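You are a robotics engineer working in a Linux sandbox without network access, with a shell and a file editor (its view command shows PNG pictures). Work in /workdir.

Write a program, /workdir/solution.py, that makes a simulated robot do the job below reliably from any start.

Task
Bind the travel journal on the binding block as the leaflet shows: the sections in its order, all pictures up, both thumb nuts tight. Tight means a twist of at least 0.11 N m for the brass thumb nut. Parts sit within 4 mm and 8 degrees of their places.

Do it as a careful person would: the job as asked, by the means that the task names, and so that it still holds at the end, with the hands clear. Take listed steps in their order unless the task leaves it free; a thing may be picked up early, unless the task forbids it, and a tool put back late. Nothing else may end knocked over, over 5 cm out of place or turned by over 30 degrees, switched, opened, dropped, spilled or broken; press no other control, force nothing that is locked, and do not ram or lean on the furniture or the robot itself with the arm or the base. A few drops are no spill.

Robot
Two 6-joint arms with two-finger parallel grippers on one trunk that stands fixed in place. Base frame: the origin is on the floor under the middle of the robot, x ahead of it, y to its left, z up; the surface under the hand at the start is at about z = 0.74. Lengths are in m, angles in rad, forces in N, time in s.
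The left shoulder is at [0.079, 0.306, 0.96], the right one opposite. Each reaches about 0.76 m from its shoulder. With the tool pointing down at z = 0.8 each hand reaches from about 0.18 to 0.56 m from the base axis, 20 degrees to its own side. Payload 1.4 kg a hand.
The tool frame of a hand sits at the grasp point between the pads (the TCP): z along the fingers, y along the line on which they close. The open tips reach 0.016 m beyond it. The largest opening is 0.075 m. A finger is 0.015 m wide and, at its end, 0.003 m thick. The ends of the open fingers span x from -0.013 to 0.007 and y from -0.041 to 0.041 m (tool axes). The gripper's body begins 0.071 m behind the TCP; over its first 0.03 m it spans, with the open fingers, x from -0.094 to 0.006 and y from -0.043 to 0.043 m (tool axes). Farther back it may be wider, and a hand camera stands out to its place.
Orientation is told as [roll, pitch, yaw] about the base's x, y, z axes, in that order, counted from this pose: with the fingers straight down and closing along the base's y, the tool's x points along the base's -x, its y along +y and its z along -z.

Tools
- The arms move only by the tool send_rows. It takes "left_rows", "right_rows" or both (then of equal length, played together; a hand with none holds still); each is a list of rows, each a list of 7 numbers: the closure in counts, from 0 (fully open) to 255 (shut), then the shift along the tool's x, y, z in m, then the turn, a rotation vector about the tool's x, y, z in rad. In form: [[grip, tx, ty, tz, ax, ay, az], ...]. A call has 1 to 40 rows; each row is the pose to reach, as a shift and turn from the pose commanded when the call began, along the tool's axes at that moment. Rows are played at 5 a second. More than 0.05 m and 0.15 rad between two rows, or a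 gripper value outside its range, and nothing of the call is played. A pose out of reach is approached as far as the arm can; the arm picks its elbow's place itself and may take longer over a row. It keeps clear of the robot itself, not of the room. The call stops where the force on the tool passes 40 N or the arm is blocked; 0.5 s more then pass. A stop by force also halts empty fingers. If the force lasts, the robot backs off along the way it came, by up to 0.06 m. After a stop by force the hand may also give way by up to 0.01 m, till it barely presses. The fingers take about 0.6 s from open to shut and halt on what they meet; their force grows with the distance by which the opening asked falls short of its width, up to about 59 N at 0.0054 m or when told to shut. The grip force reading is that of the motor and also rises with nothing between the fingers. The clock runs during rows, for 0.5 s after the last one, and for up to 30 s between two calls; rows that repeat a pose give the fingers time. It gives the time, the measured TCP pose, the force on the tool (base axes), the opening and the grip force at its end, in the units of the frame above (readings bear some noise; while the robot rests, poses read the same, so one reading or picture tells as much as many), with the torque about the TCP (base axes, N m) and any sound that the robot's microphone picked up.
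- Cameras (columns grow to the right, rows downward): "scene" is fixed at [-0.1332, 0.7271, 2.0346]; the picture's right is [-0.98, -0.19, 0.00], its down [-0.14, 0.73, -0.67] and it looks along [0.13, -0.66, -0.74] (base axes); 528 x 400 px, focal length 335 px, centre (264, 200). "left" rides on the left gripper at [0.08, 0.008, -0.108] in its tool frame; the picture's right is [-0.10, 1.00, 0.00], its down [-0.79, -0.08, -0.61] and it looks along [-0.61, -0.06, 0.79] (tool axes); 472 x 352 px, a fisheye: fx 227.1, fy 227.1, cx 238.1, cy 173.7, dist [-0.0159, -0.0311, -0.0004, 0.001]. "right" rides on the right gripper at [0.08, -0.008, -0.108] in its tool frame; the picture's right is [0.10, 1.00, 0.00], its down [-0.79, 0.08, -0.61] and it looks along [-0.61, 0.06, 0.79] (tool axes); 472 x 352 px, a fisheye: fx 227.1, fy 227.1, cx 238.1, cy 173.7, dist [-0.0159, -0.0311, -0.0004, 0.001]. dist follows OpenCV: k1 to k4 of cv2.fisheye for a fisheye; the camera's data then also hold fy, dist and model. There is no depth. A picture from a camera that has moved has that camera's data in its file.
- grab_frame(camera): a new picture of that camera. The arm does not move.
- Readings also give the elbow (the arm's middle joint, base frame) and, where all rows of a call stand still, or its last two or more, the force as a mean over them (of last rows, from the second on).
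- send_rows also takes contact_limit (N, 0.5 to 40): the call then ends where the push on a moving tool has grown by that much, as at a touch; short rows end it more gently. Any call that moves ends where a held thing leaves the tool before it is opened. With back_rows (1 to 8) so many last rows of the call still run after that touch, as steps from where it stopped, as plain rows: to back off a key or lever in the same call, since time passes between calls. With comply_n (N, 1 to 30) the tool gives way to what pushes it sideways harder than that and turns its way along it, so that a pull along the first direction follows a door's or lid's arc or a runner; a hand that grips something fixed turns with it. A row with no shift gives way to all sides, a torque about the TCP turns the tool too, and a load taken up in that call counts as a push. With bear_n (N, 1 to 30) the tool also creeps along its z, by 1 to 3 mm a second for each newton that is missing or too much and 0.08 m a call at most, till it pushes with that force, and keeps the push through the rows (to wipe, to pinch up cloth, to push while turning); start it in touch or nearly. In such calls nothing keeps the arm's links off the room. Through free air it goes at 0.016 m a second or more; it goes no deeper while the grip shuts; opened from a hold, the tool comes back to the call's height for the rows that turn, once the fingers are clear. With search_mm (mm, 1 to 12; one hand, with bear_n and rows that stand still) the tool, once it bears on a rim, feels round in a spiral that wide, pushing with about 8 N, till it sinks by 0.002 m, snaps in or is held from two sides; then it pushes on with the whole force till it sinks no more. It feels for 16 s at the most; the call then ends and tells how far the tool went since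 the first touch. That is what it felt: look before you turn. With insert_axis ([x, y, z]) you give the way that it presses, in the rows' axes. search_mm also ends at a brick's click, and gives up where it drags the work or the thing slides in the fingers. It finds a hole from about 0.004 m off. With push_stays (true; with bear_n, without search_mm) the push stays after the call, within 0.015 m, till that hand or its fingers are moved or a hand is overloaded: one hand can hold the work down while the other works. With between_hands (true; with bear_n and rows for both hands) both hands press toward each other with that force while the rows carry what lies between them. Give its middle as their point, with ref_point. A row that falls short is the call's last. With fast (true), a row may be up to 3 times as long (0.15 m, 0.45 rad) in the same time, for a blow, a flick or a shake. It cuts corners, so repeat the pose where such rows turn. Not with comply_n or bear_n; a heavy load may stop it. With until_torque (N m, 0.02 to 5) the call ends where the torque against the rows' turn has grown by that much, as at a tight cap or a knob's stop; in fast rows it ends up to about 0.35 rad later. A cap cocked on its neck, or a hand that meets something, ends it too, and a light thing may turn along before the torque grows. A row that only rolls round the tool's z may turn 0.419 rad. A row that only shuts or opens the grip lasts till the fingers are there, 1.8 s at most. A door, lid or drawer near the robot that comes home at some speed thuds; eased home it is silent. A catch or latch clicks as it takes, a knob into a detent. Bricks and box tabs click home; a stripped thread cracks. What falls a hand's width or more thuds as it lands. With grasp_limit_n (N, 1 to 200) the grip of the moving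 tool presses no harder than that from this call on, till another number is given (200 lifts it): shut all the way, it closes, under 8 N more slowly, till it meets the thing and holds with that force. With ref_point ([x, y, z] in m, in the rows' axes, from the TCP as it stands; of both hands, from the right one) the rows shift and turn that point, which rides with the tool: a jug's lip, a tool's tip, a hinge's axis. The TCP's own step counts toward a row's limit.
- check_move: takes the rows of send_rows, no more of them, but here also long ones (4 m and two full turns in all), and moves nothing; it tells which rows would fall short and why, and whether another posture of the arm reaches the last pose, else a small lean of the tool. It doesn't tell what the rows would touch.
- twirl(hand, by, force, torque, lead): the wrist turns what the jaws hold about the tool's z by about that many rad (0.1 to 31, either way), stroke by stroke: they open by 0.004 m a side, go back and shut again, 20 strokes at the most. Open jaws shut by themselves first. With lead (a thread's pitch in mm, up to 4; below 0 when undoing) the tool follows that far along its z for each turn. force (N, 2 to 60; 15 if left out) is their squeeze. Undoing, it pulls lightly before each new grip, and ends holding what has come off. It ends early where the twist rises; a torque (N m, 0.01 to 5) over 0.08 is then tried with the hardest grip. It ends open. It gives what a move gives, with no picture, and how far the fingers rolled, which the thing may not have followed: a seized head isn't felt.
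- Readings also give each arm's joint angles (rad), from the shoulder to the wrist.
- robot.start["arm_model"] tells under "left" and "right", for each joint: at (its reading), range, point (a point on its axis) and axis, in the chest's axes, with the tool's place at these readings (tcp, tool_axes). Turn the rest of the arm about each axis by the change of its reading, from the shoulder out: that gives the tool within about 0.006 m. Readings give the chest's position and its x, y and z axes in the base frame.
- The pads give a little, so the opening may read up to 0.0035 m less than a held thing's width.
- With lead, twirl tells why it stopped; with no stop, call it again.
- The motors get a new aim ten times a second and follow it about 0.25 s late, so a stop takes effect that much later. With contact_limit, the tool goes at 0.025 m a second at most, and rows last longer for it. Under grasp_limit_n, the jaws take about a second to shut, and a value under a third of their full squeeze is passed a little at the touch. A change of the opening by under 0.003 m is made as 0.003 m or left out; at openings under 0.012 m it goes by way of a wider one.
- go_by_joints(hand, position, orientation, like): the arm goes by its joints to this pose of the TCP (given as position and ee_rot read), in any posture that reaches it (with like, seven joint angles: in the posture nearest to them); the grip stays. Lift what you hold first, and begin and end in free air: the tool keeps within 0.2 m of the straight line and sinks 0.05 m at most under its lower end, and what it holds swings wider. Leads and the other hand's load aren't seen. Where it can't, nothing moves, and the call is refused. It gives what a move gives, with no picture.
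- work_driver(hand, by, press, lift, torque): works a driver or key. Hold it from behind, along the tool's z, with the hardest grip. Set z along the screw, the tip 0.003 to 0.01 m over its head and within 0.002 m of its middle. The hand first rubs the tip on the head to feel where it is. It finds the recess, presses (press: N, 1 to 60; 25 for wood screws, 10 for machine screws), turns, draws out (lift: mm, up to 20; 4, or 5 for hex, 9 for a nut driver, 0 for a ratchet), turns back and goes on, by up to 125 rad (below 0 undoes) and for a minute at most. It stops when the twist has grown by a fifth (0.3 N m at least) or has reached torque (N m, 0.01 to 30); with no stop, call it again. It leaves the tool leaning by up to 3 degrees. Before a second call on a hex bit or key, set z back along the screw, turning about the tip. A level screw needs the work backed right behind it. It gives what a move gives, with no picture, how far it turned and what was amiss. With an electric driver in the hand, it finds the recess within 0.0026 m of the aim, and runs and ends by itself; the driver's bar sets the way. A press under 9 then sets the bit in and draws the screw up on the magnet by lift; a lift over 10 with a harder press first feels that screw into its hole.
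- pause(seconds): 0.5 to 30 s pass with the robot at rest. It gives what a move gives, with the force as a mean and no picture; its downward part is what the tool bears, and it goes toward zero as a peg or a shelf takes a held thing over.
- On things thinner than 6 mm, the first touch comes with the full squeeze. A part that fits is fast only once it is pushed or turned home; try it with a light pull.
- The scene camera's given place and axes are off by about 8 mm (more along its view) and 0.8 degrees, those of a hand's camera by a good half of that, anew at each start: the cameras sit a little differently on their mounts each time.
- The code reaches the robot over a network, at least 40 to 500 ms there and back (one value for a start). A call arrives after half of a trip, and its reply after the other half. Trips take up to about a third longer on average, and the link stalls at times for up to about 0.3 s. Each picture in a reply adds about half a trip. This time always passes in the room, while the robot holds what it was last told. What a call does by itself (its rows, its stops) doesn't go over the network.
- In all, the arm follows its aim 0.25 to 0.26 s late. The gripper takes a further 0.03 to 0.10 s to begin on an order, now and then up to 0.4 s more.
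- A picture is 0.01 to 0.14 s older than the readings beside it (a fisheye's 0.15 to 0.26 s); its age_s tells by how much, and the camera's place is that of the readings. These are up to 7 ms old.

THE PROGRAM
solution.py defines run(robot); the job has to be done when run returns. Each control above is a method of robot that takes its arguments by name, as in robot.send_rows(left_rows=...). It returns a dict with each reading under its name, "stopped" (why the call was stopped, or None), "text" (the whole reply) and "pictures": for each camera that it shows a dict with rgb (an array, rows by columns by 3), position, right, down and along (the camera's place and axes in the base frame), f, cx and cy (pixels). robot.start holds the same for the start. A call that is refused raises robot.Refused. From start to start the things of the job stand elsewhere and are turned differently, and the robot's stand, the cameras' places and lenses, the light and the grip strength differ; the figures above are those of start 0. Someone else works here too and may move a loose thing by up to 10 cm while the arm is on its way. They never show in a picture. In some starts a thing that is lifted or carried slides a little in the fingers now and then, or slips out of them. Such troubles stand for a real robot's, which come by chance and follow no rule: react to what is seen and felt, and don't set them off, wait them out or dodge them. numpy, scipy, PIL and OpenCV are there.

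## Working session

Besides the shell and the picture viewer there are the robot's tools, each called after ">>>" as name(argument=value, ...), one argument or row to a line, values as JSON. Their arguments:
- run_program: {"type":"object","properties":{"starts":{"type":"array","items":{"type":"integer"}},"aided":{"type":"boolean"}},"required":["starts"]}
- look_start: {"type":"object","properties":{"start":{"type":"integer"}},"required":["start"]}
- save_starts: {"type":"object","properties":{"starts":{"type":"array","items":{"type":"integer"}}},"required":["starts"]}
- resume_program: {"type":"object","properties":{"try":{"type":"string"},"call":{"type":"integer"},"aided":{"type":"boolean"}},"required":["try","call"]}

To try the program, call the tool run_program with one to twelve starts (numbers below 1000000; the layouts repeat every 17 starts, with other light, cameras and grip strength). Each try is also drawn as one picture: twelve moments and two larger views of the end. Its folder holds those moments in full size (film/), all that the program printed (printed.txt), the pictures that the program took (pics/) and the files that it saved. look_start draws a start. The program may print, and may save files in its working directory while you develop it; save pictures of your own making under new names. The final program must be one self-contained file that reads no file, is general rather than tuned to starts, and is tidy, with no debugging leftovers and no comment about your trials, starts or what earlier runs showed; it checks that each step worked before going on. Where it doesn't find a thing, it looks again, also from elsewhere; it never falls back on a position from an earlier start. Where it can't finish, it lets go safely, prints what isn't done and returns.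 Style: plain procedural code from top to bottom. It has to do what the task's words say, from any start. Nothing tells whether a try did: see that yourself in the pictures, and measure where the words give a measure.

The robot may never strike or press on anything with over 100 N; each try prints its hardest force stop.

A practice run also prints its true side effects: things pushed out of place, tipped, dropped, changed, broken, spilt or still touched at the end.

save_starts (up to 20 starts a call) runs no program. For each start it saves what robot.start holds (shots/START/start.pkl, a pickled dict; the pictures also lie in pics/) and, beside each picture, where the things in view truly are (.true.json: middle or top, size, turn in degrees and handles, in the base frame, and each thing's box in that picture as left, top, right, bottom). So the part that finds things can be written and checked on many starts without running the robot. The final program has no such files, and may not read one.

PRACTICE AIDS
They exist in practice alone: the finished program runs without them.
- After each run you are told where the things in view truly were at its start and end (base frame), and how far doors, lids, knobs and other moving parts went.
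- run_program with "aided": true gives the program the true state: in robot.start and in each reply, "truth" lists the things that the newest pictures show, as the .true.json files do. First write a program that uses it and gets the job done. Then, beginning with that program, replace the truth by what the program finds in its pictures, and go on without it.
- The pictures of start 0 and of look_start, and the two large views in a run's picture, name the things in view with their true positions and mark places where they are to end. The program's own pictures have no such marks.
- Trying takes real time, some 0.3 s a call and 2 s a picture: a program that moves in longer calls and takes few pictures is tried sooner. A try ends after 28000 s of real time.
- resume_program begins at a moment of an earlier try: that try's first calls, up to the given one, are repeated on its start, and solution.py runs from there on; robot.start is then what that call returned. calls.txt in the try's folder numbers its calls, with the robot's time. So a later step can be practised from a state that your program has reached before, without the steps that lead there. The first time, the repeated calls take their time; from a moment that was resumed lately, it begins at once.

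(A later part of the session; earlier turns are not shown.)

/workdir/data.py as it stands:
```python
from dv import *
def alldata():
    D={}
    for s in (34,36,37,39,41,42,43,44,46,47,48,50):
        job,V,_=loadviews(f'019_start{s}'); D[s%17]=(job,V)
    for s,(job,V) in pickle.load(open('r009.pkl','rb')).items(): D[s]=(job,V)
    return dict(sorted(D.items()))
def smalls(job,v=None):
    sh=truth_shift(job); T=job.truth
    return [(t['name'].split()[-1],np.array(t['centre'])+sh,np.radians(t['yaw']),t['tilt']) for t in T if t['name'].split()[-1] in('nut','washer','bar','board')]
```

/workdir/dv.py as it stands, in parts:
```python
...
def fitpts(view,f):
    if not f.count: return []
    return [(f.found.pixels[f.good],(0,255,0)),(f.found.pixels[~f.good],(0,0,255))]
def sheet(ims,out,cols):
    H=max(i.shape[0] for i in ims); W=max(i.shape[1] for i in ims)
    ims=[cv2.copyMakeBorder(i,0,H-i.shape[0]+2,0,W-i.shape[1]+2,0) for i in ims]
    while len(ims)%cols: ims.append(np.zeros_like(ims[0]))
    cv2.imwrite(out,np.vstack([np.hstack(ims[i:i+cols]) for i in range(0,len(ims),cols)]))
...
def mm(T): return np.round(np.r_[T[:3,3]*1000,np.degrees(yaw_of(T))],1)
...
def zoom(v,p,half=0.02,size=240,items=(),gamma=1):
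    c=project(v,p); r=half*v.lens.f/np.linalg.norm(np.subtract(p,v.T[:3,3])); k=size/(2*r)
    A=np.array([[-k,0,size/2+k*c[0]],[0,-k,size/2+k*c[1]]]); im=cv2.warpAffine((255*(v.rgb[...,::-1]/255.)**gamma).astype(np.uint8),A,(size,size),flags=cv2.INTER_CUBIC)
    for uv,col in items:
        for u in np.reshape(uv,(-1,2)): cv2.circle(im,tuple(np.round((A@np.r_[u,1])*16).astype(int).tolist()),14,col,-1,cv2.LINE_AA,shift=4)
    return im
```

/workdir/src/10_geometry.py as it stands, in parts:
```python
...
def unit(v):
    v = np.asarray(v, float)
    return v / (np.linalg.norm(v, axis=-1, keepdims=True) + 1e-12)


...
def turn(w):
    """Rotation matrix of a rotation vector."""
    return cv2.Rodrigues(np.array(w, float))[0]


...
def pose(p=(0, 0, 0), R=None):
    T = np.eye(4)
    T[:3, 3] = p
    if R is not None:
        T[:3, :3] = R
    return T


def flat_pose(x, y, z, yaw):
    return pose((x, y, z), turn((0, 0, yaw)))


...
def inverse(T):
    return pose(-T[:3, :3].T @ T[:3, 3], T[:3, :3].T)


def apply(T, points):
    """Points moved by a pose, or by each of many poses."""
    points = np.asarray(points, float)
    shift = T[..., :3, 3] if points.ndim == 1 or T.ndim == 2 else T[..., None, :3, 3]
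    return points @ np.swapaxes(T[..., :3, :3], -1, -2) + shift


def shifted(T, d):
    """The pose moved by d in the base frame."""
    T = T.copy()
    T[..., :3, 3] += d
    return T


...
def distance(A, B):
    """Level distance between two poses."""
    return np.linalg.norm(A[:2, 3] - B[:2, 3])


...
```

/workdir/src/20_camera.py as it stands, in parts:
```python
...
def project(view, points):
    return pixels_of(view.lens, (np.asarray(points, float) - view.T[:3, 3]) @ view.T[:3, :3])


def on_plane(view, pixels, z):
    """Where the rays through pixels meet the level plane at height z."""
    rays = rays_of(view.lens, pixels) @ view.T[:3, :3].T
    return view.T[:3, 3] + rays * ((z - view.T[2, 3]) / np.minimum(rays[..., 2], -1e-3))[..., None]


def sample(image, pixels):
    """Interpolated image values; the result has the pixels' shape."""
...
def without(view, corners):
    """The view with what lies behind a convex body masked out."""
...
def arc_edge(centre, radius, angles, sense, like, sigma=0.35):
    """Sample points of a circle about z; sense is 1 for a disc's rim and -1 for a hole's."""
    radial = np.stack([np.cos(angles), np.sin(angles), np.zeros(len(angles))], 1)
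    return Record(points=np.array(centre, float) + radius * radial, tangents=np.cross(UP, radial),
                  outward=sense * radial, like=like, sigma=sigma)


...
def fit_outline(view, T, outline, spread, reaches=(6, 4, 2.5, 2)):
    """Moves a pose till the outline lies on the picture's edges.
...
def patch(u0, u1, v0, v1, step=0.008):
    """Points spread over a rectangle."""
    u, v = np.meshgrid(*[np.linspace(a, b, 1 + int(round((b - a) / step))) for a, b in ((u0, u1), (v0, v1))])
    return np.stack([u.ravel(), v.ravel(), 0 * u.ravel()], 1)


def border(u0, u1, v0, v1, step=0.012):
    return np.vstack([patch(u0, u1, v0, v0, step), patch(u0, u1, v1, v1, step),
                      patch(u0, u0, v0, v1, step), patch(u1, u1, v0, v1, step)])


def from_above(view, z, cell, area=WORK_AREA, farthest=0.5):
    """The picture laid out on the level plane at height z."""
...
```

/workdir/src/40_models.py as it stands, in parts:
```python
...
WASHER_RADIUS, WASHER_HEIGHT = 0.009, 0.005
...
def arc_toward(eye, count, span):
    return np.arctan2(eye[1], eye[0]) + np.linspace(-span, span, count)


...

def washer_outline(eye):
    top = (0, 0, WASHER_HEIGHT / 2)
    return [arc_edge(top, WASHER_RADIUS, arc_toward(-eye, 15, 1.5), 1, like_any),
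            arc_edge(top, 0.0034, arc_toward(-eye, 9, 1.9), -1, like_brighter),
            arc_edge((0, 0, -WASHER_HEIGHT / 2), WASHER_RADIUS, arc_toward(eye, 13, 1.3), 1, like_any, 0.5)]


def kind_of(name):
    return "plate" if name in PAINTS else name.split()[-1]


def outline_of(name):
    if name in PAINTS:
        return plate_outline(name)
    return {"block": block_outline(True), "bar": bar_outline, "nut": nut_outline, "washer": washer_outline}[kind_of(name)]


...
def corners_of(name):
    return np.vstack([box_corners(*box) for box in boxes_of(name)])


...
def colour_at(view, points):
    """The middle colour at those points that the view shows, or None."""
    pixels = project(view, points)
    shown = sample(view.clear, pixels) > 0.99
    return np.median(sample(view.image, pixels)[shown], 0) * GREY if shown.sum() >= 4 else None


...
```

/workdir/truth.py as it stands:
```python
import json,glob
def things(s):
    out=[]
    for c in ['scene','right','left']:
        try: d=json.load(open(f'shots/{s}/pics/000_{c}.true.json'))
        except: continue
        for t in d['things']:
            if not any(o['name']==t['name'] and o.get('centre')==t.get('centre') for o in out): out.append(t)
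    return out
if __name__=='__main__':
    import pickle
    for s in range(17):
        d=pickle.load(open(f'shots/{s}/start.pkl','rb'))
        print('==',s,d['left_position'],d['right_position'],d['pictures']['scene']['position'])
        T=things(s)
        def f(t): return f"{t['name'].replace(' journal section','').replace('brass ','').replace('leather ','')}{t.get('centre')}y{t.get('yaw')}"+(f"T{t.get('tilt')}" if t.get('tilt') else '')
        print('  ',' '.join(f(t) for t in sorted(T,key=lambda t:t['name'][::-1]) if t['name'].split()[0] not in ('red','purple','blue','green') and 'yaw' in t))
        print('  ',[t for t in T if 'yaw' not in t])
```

View /workdir/v/a.png

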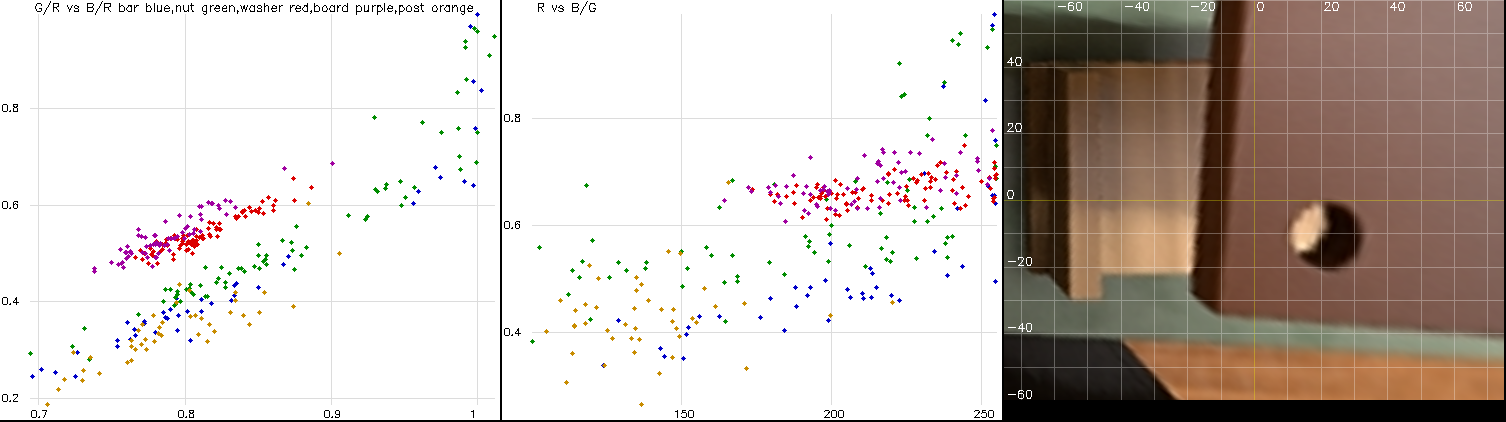

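```bash
cd /workdir
cat > src/42_spotting.py <<'E'


# ---------------------------------------------------------------- spotting the small parts

BOARD_Z, PEG_Z = 0.748, 0.756
LYING_BAR = pose((0, 0, 0.009), turn((0, np.radians(97), 0)))
LYING_NUT = pose((0, 0, NUT_RADIUS), turn((0, np.pi / 2, 0)))
BAR_INSIDE = np.vstack([patch(-0.005, 0.005, -0.022, 0.022, 0.01) + (0, 0, 0.003),
                        [(0, y, z) for y in (POST_Y, -POST_Y) for z in np.linspace(0.014, 0.054, 6)]])
BAR_OUTSIDE = np.vstack([border(-0.015, 0.015, -0.033, 0.033, 0.015), [(0, y, 0.068) for y in (POST_Y, -POST_Y)],
                         [(0, y, z) for y in (-0.028, 0, 0.028) for z in (0.03, 0.05)]])
STANDING = np.array([0.004, 0.004, 0.002, 0.005, 0.005, 0.08])


def step_up(x):
    return np.clip(0.5 + x, 0, 1)


def brass_share(image):
    """How surely each pixel shows brass rather than wood, paint or the table."""
    red = image[..., 0] + 0.02
    green, depth = image[..., 1] / red, (1.25 * image[..., 1] - image[..., 2]) / red
    return (step_up((depth - 0.545) / 0.06) * step_up((0.95 - green) / 0.08) * step_up((green - 0.66) / 0.06)
            * step_up((red - 0.4) / 0.2)).astype(np.float32)


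def ring(radius, z, count=10):
    angles = np.arange(count) * 2 * np.pi / count
    return np.stack([radius * np.cos(angles), radius * np.sin(angles), np.full(count, z)], 1)


def brass_blobs(view):
    """The middle pixel of each patch of brass nearby, and its area in square millimetres."""
    share = cv2.GaussianBlur(brass_share(view.image), (0, 0), 1.0) * view.clear
    _, _, stats, middles = cv2.connectedComponentsWithStats((share > 0.4).astype(np.uint8))
    away = np.linalg.norm(on_plane(view, middles[1:], BOARD_Z) - view.T[:3, 3], axis=1)
    areas = stats[1:, cv2.CC_STAT_AREA] * (1000 * away / view.lens.f) ** 2
    return share, [(pixel, area) for pixel, area, d in zip(middles[1:], areas, away) if d < 0.42 and 25 < area < 3000]


def dark_spots(view, z):
    """Places at this height where a dark spot has a brighter, warm ring all round it."""
    plan = from_above(view, z, 0.001, farthest=0.36)
    grey = cv2.GaussianBlur(plan.image.sum(-1), (0, 0), 1.0)
    steps = np.round(ring(5.5, 0, 8)[:, :2]).astype(int)
    around = np.sort([np.roll(grey * plan.clear, step, (0, 1)) for step in steps], 0)
    warm = cv2.blur(plan.image[..., 0] - plan.image[..., 2], (11, 11)) > 0.2
    depth = (around[1] - cv2.blur(grey, (3, 3))) / (around[4] + 0.3) * warm * (around[0] > 0) * plan.clear
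    peaks = np.argwhere((depth > 0.04) & (depth == cv2.dilate(depth, np.ones((9, 9), np.uint8))))
    return [plan.points[i, j] for i, j in sorted(peaks.tolist(), key=lambda at: -depth[at[0], at[1]])[:12]]


def bar_guesses(view, share, pixel):
    """The standing and the lying pose that best cover a patch of brass."""
    guesses = []
    places = on_plane(view, pixel, TABLE_Z + 0.01) + patch(-0.035, 0.035, -0.035, 0.035, 0.0035) - 0.01 * UP
    for stance, span in ((np.eye(4), np.pi), (LYING_BAR, 2 * np.pi)):
        best = []
        for yaw in np.arange(0, span, np.pi / 15):
            T = flat_pose(0, 0, 0, yaw) @ stance
            inside, outside = (sample(share, project(view, places[:, None] + apply(T, points))).mean(1)
                               for points in (BAR_INSIDE, BAR_OUTSIDE))
            score = inside - 0.6 * outside
            best.append((score.max(), shifted(T, places[score.argmax()])))
        score, T = max(best, key=lambda b: b[0])
        guesses += [T] if score > 0.25 else []
    return guesses


def small_guesses(view, kind):
    if kind == "washer":
        return [pose(p - UP * WASHER_HEIGHT / 2) for p in dark_spots(view, PEG_Z + WASHER_HEIGHT)]
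    share, blobs = brass_blobs(view)
    if kind == "bar":
        return [T for pixel, area in blobs if area > 120 for T in bar_guesses(view, share, pixel)]
    middles = [on_plane(view, pixel, TABLE_Z + 0.007) for pixel, area in blobs if area < 500]
    return ([pose(p) for p in middles] + [pose(p - UP * NUT_HEIGHT / 2) for p in dark_spots(view, TABLE_Z + NUT_HEIGHT)]
            + [flat_pose(p[0], p[1], TABLE_Z, yaw) @ LYING_NUT for p in middles for yaw in np.arange(4) * np.pi / 4])


def material_fit(view, T, kind):
    """How well the colours on and round a small part at this pose suit it, from 0 to 1."""
    def shown(points):
        pixels = project(view, apply(T, points))
        return sample(view.image, pixels)[sample(view.clear, pixels) > 0.99]

    eye = apply(inverse(T), view.T[:3, 3])
    if kind == "bar":
        inside, outside = shown(BAR_INSIDE), shown(BAR_OUTSIDE)
    else:
        half, radius = (NUT_HEIGHT / 2, NUT_RADIUS) if kind == "nut" else (WASHER_HEIGHT / 2, WASHER_RADIUS)
        side = ring(radius, 0, 24)
        inside = shown(np.vstack([ring(0.69 * radius, np.copysign(half, eye[2]))]
                                 + [side[unit(side) @ unit(eye * (1, 1, 0)) > 0.6]] * (kind == "nut")))
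        outside = shown(ring(2 * radius, 0))
    if len(inside) < 4 or len(outside) < 4:
        return 0.0
    if kind == "washer":
        red, green, blue = np.median(inside, 0)
        tan = step_up((green / red - 0.68) / 0.06) * step_up((0.8 - blue / red) / 0.1)
        return tan * (1 - brass_share(inside).mean())
    glare = 0.7 * (inside[:, 1] * GREY > 215)
    return float(np.clip(1.5 * (np.maximum(brass_share(inside), glare).mean() - brass_share(outside).mean()), 0, 1))


def fit_small(view, T, kind, spread=STANDING):
    """Fits a small part's outline; its merit, from 0 to 1, counts edges and colours."""
    lying = abs(T[2, 2]) < 0.7
    spread = np.r_[spread[:5], 0.3] if lying and kind == "nut" else spread
    scale = view.lens.f / np.linalg.norm(T[:3, 3] - view.T[:3, 3])
    fit = fit_outline(view, T, outline_of(kind), spread, (max(0.004 * scale, 3), max(0.0025 * scale, 2.5), 2, 2))
    fit.merit = fit.support * material_fit(view, fit.T, kind) * min(fit.seen / 0.8, 1) if fit.count else 0.0
    return fit


def spot_small(view, kind):
    """All that looks like a bar, a nut or a washer in a picture, the likeliest first."""
    found = []
    for fit in sorted((fit_small(view, T, kind) for T in small_guesses(view, kind)), key=lambda fit: -fit.merit):
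        if fit.merit > 0.3 and all(distance(fit.T, other.T) > 0.012 for other in found):
            found.append(fit)
    return found
E
sed -i '/^STANDING = /d' src/60_handling.py
cat > t2.py <<'E'
from data import *
import time
D=alldata(); rows={k:([],[]) for k in ('bar','nut','washer')}; t0=time.time()
for s,(job,V) in D.items():
    if len(sys.argv)>1 and str(s) not in sys.argv[1:]: continue
    tr=[x for x in smalls(job) if x[0]!='board']; res={k:[[] for _ in tr] for k in rows}; fp={k:[] for k in rows}
    for i,v in enumerate(V):
        if not v.tag.startswith('survey'): continue
        w=v
        for n in FLAT_THINGS: w=without(w,apply(job.things[n].T,corners_of(n)))
        for k in rows:
            for f in spot_small(w,k):
                c=apply(f.T,(0,0,0.03)) if k=='bar' else f.T[:3,3]
                hit=[j for j,x in enumerate(tr) if x[0]==k and np.linalg.norm((c-x[1])[:2])<0.02]
                if hit: res[k][hit[0]].append(f'{f.merit*10:.0f}'+('L' if abs(f.T[2,2])<.7 else ''))
                else: fp[k].append(f'{f.merit*10:.0f}@{i}({c[0]*100:.0f},{c[1]*100:.0f})')
    print(s,' | '.join(f"{k[0]}: "+' / '.join(','.join(res[k][j]) or 'NONE' for j,x in enumerate(tr) if x[0]==k)+(' FP '+' '.join(sorted(fp[k])[::-1][:3])+f' n{len(fp[k])}' if fp[k] else '') for k in rows))
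print(time.time()-t0)
E
python t2.py
```

```text
0 b: 10,8,6L,9 FP 3@9(48,-54) n1 | n: 10,9,9 / 10,9,3L FP 5@15(79,-21) 5@15(67,-18) 4@15(68,-15) n6 | w: 6,4,6,4 / 7,4,3,5,5,5 FP 7@4(23,47) 6@8(53,15) 6@7(59,40) n35
1 b: 9,9,6,5L,4 | n: 6L,6L,8L / 10,9 FP 6@10(37,-40) 5@13(37,-40) 5@13(33,-39) n15 | w: 8,7,5,6 / 6,6,4 FP 7@7(71,9) 7@7(69,19) 7@4(24,56) n70
2 b: 9,8,8,8 FP 4@13(34,-36) n1 | n: 9,9 / 10,10 FP 6@12(35,-33) 6@11(35,-35) 6@11(33,-31) n11 | w: 8,8,5 / 6,6,8 FP 6@10(41,-48) 5@9(49,-49) 5@4(22,48) n30
3 b: 5,7,4L,7 | n: 6,9,9 / 9,10,10,9 FP 6@13(38,-42) 6@11(44,-43) 5@15(29,-29) n15 | w: 6,7,6 / 6,6,5 FP 7@7(72,18) 7@6(55,10) 6@8(74,20) n62
4 b: 8L,8L,9L | n: 10,10L,9 / 9,7,7L,3L,9,7 FP 4@12(43,-34) 4@11(44,-34) 3@10(44,-34) n3 | w: 8,5,8,9,7,5,4 / 8,7,5,6,8 FP 7@6(57,15) 7@6(57,14) 7@12(28,-19) n49
5 b: 8,8,10,4L | n: 8,5L,8,8,8 / 9,3L,10 FP 6@7(72,5) 6@10(50,-37) 5@8(69,3) n12 | w: 7,5,7,5 / 10,4,6,5,5,6,6 FP 6@7(68,22) 6@7(67,20) 6@6(58,14) n56
6 b: 9,9,6,9,4L | n: 9,4L / 9,9,9,9,7 FP 7@10(54,-37) 6@14(57,-34) 4@9(57,-35) n13 | w: 7,7,8,7,4 / 6,6,5 FP 7@7(69,4) 7@7(68,5) 7@10(39,-44) n56
7 b: 10,5L,7,9 | n: 9,9,8 / 8,10,9 FP 5@9(61,-39) 4@9(62,-43) 4@9(58,-48) n7 | w: 8,6,5,6 / 7,4,5,8,4,6 FP 6@9(48,-41) 6@8(73,25) 6@4(23,49) n35
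8 b: 9,9 | n: 10,10,7 / 10,10 FP 7@11(47,-37) 6@13(50,-35) 6@10(50,-36) n9 | w: 8,7,6,9 / 8,5 FP 7@8(74,16) 7@7(71,26) 7@6(23,-2) n51
9 b: 9,8,9 FP 4@11(45,-34) n1 | n: 8,9,9 / 9,8L,7,10,8 FP 6@14(56,-27) 5@11(44,-35) 3@13(44,-33) n5 | w: 7,3,6,6,4,9,5 / 6,4,5,5,8,10 FP 7@7(72,8) 6@8(72,18) 6@8(47,2) n42
10 b: 7,7,6 | n: 9,10 / 10,3,6L,10,9 FP 6@9(65,-28) 6@14(68,-27) 5@15(65,-28) n10 | w: 8,8,9 / 7,4 FP 7@6(41,36) 6@8(75,18) 6@5(24,33) n40
11 b: 9,9 | n: 10L,9,4,9 / 8,10,9 FP 7@8(68,22) 7@7(70,25) 6@11(34,-42) n13 | w: 7,7,6,6 / 4,7,5,7 FP 8@2(68,26) 7@8(63,13) 7@8(62,14) n63
12 b: 9,8,8 FP 4@10(44,-38) n1 | n: 9,9 / 10,10 FP 5@12(27,-21) 4@13(45,-36) 4@10(39,-57) n11 | w: 4,9,4,9,10,4 / 6,4,9,4,10 FP 9@8(73,13) 8@8(71,17) 7@7(72,15) n53
13 b: 9,9,8 FP 4@9(48,-44) n1 | n: 9,10,7L,5L / 9,10 FP 7@14(59,-34) 6@9(59,-35) 6@10(55,-34) n11 | w: 9,8,4,3 / 8,8,7 FP 8@5(34,16) 6@8(75,20) 6@6(29,9) n42
14 b: 9,9,5 | n: 7,10,9,9 / 4L,10,9,10 FP 6@8(72,5) 5@7(73,7) 5@11(38,-42) n9 | w: 10,7,5,8 / 7,4,7,4 FP 7@7(72,23) 7@15(65,-13) 6@9(61,-19) n48
16 b: 8,9,10,3L FP 3@8(73,15) n1 | n: 9,7,10 / 7,9,9,8,7 FP 7@8(73,14) 6@7(75,17) 6@11(39,-34) n16 | w: 8,9,9,4,3,8 / 5,9,4,9,8 FP 8@7(69,4) 7@8(65,12) 6@8(72,24) n55
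89.20182418823242
```

```bash
cd /workdir; python - <<'E'
import re
s=open('src/42_spotting.py').read()
s=s.replace("step_up((green / red - 0.68) / 0.06) * step_up((0.8 - blue / red) / 0.1)","step_up((green / red - 0.69) / 0.06) * step_up((0.73 - blue / red) / 0.1)")
s+='''

def slid_to(view, T, z):
    """The pose moved along the line of sight to this height."""
    ray = T[:3, 3] - view.T[:3, 3]
    return shifted(T, ray * (z - T[2, 3]) / ray[2])


def table_height(T, kind):
    """The height of a small part's frame when it rests on the table in this stance."""
    lying = abs(T[2, 2]) < 0.7
    return TABLE_Z + {"bar": 0.009 * lying, "nut": NUT_RADIUS if lying else NUT_HEIGHT / 2, "washer": WASHER_HEIGHT / 2}[kind]


def agreed_places(sightings, kind):
    """Poses at which the lines of sight of several views meet, each with its weight, the weightiest first."""
    eyes = np.array([view.T[:3, 3] for view, _ in sightings])
    rays = unit(np.array([fit.T[:3, 3] for _, fit in sightings]) - eyes)
    merits = np.array([fit.merit for _, fit in sightings]) ** 3
    places = []
    for view, fit in sightings:
        options = []
        for rise in np.arange(0, 0.075, 0.001):
            T = slid_to(view, fit.T, table_height(fit.T, kind) + rise)
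            misses = np.linalg.norm(np.cross(T[:3, 3] - eyes, rays), axis=1)
            options.append((merits @ np.exp(-0.5 * (misses / 0.002) ** 2) * (1 - 3 * rise) + 0.3 * fit.merit ** 3, T))
        places.append(max(options, key=lambda option: option[0]))
    kept = []
    for weight, T in sorted(places, key=lambda place: -place[0]):
        if all(distance(T, other) > 0.016 for _, other in kept):
            kept.append((weight, T))
    return kept
'''
open('src/42_spotting.py','w').write(s)
E
cat > t3.py <<'E'
from data import *
import time
D=alldata(); t0=time.time(); cols=[]
for s,(job,V) in D.items():
    tr=[x for x in smalls(job) if x[0]!='board']; W=[]; out=[]
    for v in V:
        if not v.tag.startswith('survey'): continue
        w=v
        for n in FLAT_THINGS: w=without(w,apply(job.things[n].T,corners_of(n)))
        W.append(w)
        c=colour_at(w,patch(.25,.7,-.3,.45,.02)+(0,0,.74))
        if c is not None: cols.append(c)
    for k in ('bar','nut','washer'):
        P=agreed_places([(w,f) for w in W for f in spot_small(w,k)],k); o=[]
        for wt,T in P[:2 if k=='bar' else 3]:
            c=apply(T,(0,0,0.0295)) if k=='bar' else T[:3,3]; e=min([c-x[1] for x in tr if x[0]==k],key=np.linalg.norm)
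            o.append(f'{wt:.1f}'+('L' if abs(T[2,2])<.7 else '')+(f'({np.hypot(*e[:2])*1e3:.0f},{e[2]*1e3:.0f})' if np.linalg.norm(e)<.02 else 'FP'))
        out.append(' '.join(o))
        if k=='bar': W=[without(w,apply(P[0][1],corners_of('bar'))) for w in W]
    print(s,' | '.join(out))
cols=np.array(cols); print(time.time()-t0,np.percentile(cols,[5,25,50,75,95],axis=0),np.percentile(cols/cols[:,1:2],[5,25,50,75,95],axis=0))
E
python t3.py
```

```text
0 2.2(2,-1) 0.0FP | 2.6(1,0) 2.0(1,0) 0.2LFP | 0.6(1,0) 0.6(3,5) 0.4FP
1 1.9(2,-1) 0.1(17,-1) | 2.1(2,0) 0.9L(1,-1) 0.1LFP | 1.1(2,-1) 0.5FP 0.5(1,0)
2 2.3(1,-1) | 1.7(1,0) 1.7(1,0) 0.1LFP | 1.0(1,0) 0.8(1,-1) 0.4FP
3 0.8(2,-1) | 3.5(2,0) 1.8(2,0) 0.3LFP | 0.9(2,0) 0.6(1,2) 0.6FP
4 1.4L(2,-1) | 2.4(1,1) 2.4(0,0) 0.1LFP | 2.0(1,-5) 1.1(3,-5) 0.5FP
5 2.1(1,0) 0.3LFP | 2.1(1,1) 2.1(1,0) 0.3FP | 1.7(2,0) 0.7(2,3) 0.3FP
6 2.2(1,-1) 0.1LFP | 3.6(1,0) 1.1(0,0) 0.1LFP | 1.0(1,1) 0.5FP 0.5(0,1)
7 2.3(1,0) 0.5L(7,-12) | 2.6(0,0) 2.2(0,1) 0.1LFP | 1.1(1,0) 1.0(1,0) 0.4FP
8 1.4(1,-1) | 2.1(1,0) 1.9(1,0) 1.7FP | 1.6(1,-1) 0.8(11,-16) 0.5FP
9 2.3(1,0) 0.1LFP | 2.9(1,-1) 2.2(1,0) 0.1LFP | 1.9(1,1) 1.5(1,1) 0.5FP
10 0.9(1,-1) | 2.7(1,0) 1.6(0,0) 0.1FP | 1.8(1,-1) 0.5(10,-16) 0.5FP
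11 1.6(1,-4) | 2.8(2,0) 1.7(2,0) 0.7FP | 1.0(1,-4) 0.7FP 0.5FP
12 1.6(2,-1) 0.1FP | 1.8(1,0) 1.7(0,0) 0.1LFP | 2.7(1,0) 2.0(0,0) 1.0FP
13 1.7(3,-1) 0.1FP | 2.1(2,0) 2.0(0,0) 0.2FP | 1.5(1,-2) 1.1(1,1) 0.4FP
14 1.6(1,-1) | 2.9(1,1) 2.8(1,0) 0.3FP | 2.0(1,-1) 0.8(1,3) 0.5FP
16 2.0(3,-1) 0.0FP | 2.6(1,1) 2.2(2,0) 0.5FP | 2.2(2,-2) 2.1(2,-2) 0.6FP
97.25803709030151 [[ 88.59  94.9   72.1 ]
 [ 98.96 106.44  82.21]
 [111.7  117.27  91.42]
 [123.46 130.76 102.74]
 [140.72 147.61 118.77]] [[0.88 1.   0.73]
 [0.91 1.   0.76]
 [0.94 1.   0.78]
 [0.97 1.   0.8 ]
 [1.03 1.   0.82]]
```

```bash
cd /workdir; cat > t4.py <<'E'
from data import *
D=alldata(); ims=[]
def masked(job,v):
    for n in FLAT_THINGS: v=without(v,apply(job.things[n].T,corners_of(n)))
    return v
job,V=D[8]; W=[masked(job,v) for v in V if v.tag.startswith('survey')]
S=[(w,f) for w in W for f in spot_small(w,'nut')]; P=agreed_places(S,'nut'); print([(round(a,1),mm(T)) for a,T in P[:4]],[x[1] for x in smalls(job) if x[0] in('nut','bar')])
for s in (8,10,11,4,0):
    job,V=D[s]; n=0
    for k,c,_,_ in smalls(job):
        if k!='washer': continue
        near=sorted([v for v in V if v.hand=='right' and sample(v.clear,project(v,c))>.99],key=lambda v:np.linalg.norm(v.T[:3,3]-c))
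        sv=[v for v in near if v.tag.startswith('survey')]
        for v in near[:1]+sv[:3]:
            F=[f for f in spot_small(masked(job,v),'washer') if np.linalg.norm(f.T[:3,3]-c)<.015]
            im=zoom(v,c,0.02,180,fitpts(v,F[0]) if F else ())
            cv2.putText(im,f'{s} {F[0].merit:.1f} {np.round((F[0].T[:3,3]-c)*1e3)}' if F else 'none',(2,12),0,0.4,(255,255,255)); ims.append(im)
sheet(ims,'v/a.png',8)
E
python t4.py
```

```text
[(np.float64(2.1), array([ 679.4, -300.2,  746.5,    0. ])), (np.float64(1.9), array([ 685.6, -360.5,  746.5,    0.1])), (np.float64(1.7), array([ 632.4, -316.6,  795.5,    0. ])), (np.float64(0.6), array([ 473.2, -365.2,  747.3, -176.3]))] [array([ 0.49, -0.36,  0.77]), array([ 0.68, -0.3 ,  0.75]), array([ 0.69, -0.36,  0.75])]
```

View /workdir/v/a.png

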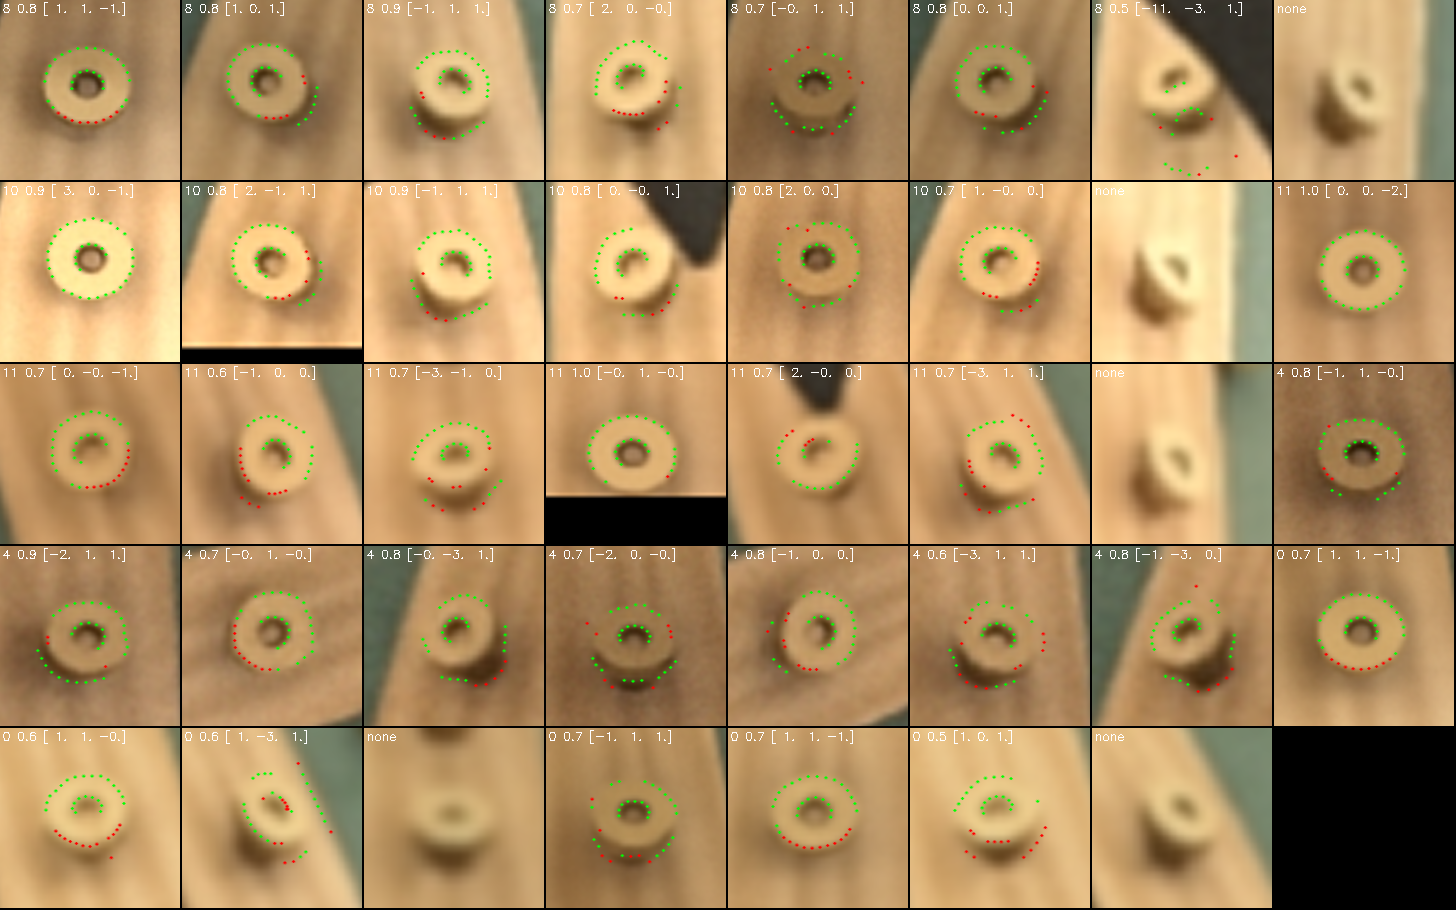

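```bash
cd /workdir; python - <<'E'
s=open('src/40_models.py').read()
a=s.index("def washer_outline"); b=s.index("def kind_of")
s=s[:a]+'''def washer_outline(eye):
    top = (0, 0, WASHER_HEIGHT / 2)
    return [arc_edge(top, WASHER_RADIUS, arc_toward(-eye, 24, 3.01), 1, like_any),
            arc_edge(top, 0.0034, arc_toward(-eye, 9, 1.9), -1, like_brighter)]


'''+s[b:]
open('src/40_models.py','w').write(s)
s=open('src/42_spotting.py').read()
a=s.index("def agreed_places")
s=s[:a]+'''def agreed_places(sightings, kind):
    """Poses at which the lines of sight of several views meet, each with its weight, the weightiest first."""
    places = []
    while sightings and len(places) < 5:
        eyes = np.array([view.T[:3, 3] for view, _ in sightings])
        rays = unit(np.array([fit.T[:3, 3] for _, fit in sightings]) - eyes)
        merits = np.array([fit.merit for _, fit in sightings]) ** 3
        options = []
        for view, fit in sightings:
            for rise in np.arange(0, 0.075, 0.001):
                T = slid_to(view, fit.T, table_height(fit.T, kind) + rise)
                misses = np.linalg.norm(np.cross(T[:3, 3] - eyes, rays), axis=1)
                weight = merits @ np.exp(-0.5 * (misses / 0.002) ** 2) * (1 - 3 * rise) + 0.3 * fit.merit ** 3
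                options.append(Record(T=T, weight=weight, misses=misses))
        places.append(max(options, key=lambda option: option.weight))
        sightings = [s for s, miss in zip(sightings, places[-1].misses) if miss > 0.008]
    return places
'''
open('src/42_spotting.py','w').write(s)
s=open('t3.py').read()
s=s.replace("for wt,T in P[:2 if k=='bar' else 3]:","for wt,T in [(p.weight,p.T) for p in P[:2 if k=='bar' else 3]]:").replace("P[0][1]","P[0].T")
open('t3.py','w').write(s)
E
python t3.py | head -16
```

```text
0 2.2(2,-1) 0.0FP | 2.6(1,0) 2.0(1,0) 0.2LFP | 1.8(1,0) 1.7(1,0) 0.5(3,-9)
1 1.9(2,-1) 0.2LFP | 2.1(2,0) 0.9L(1,-1) 0.1LFP | 3.0(2,-2) 1.7(2,-1) 0.9FP
2 2.3(1,-1) 0.1LFP | 1.7(1,0) 1.7(1,0) 0.1LFP | 1.9(0,0) 1.7(1,-1) 0.3FP
3 0.8(2,-1) 0.1(11,-1) | 3.5(2,0) 1.8(2,0) 0.3LFP | 2.3(2,0) 2.0(2,0) 0.5FP
4 1.4L(2,-1) | 2.4(1,1) 2.4(0,0) 0.1LFP | 3.3(0,-4) 2.4(2,-5) 0.6(7,-9)
5 2.1(1,0) | 2.1(1,1) 2.1(1,0) 0.3FP | 2.7(2,0) 1.8(2,0) 0.5(3,-16)
6 2.2(1,-1) 0.1LFP | 3.6(1,0) 1.1(0,0) 0.1LFP | 2.5(0,-1) 1.9(1,0) 0.6FP
7 2.3(1,0) | 2.6(0,0) 2.2(0,1) 0.1LFP | 2.6(1,0) 2.2(1,0) 0.4FP
8 1.4(1,-1) | 2.1(1,0) 1.9(1,0) 0.1FP | 3.0(1,0) 1.6(0,1) 0.6FP
9 2.3(1,0) 0.1LFP | 2.9(1,-1) 2.2(1,0) 0.1LFP | 3.4(1,0) 2.6(1,0) 0.5FP
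10 0.9(1,-1) | 2.7(1,0) 1.6(0,0) 0.1FP | 2.9(1,-1) 1.3(10,-16) 0.5(5,-16)
11 1.6(1,-4) | 2.8(2,0) 1.7(2,0) 0.7FP | 2.9(0,-3) 1.7(0,-2) 0.6FP
12 1.6(2,-1) 0.1FP | 1.8(1,0) 1.7(0,0) 0.1LFP | 3.1(1,0) 3.1(0,0) 0.6FP
13 1.7(3,-1) 0.1FP | 2.1(2,0) 2.0(0,0) 0.2FP | 2.7(1,-2) 2.0(1,0) 0.6FP
14 1.6(1,-1) | 2.9(1,1) 2.8(1,0) 0.3FP | 3.1(1,0) 1.8(1,0) 0.4(2,-16)
16 2.0(3,-1) 0.0LFP | 2.6(1,1) 2.2(2,0) 0.5FP | 3.7(2,-2) 3.1(2,-1) 0.7FP
```

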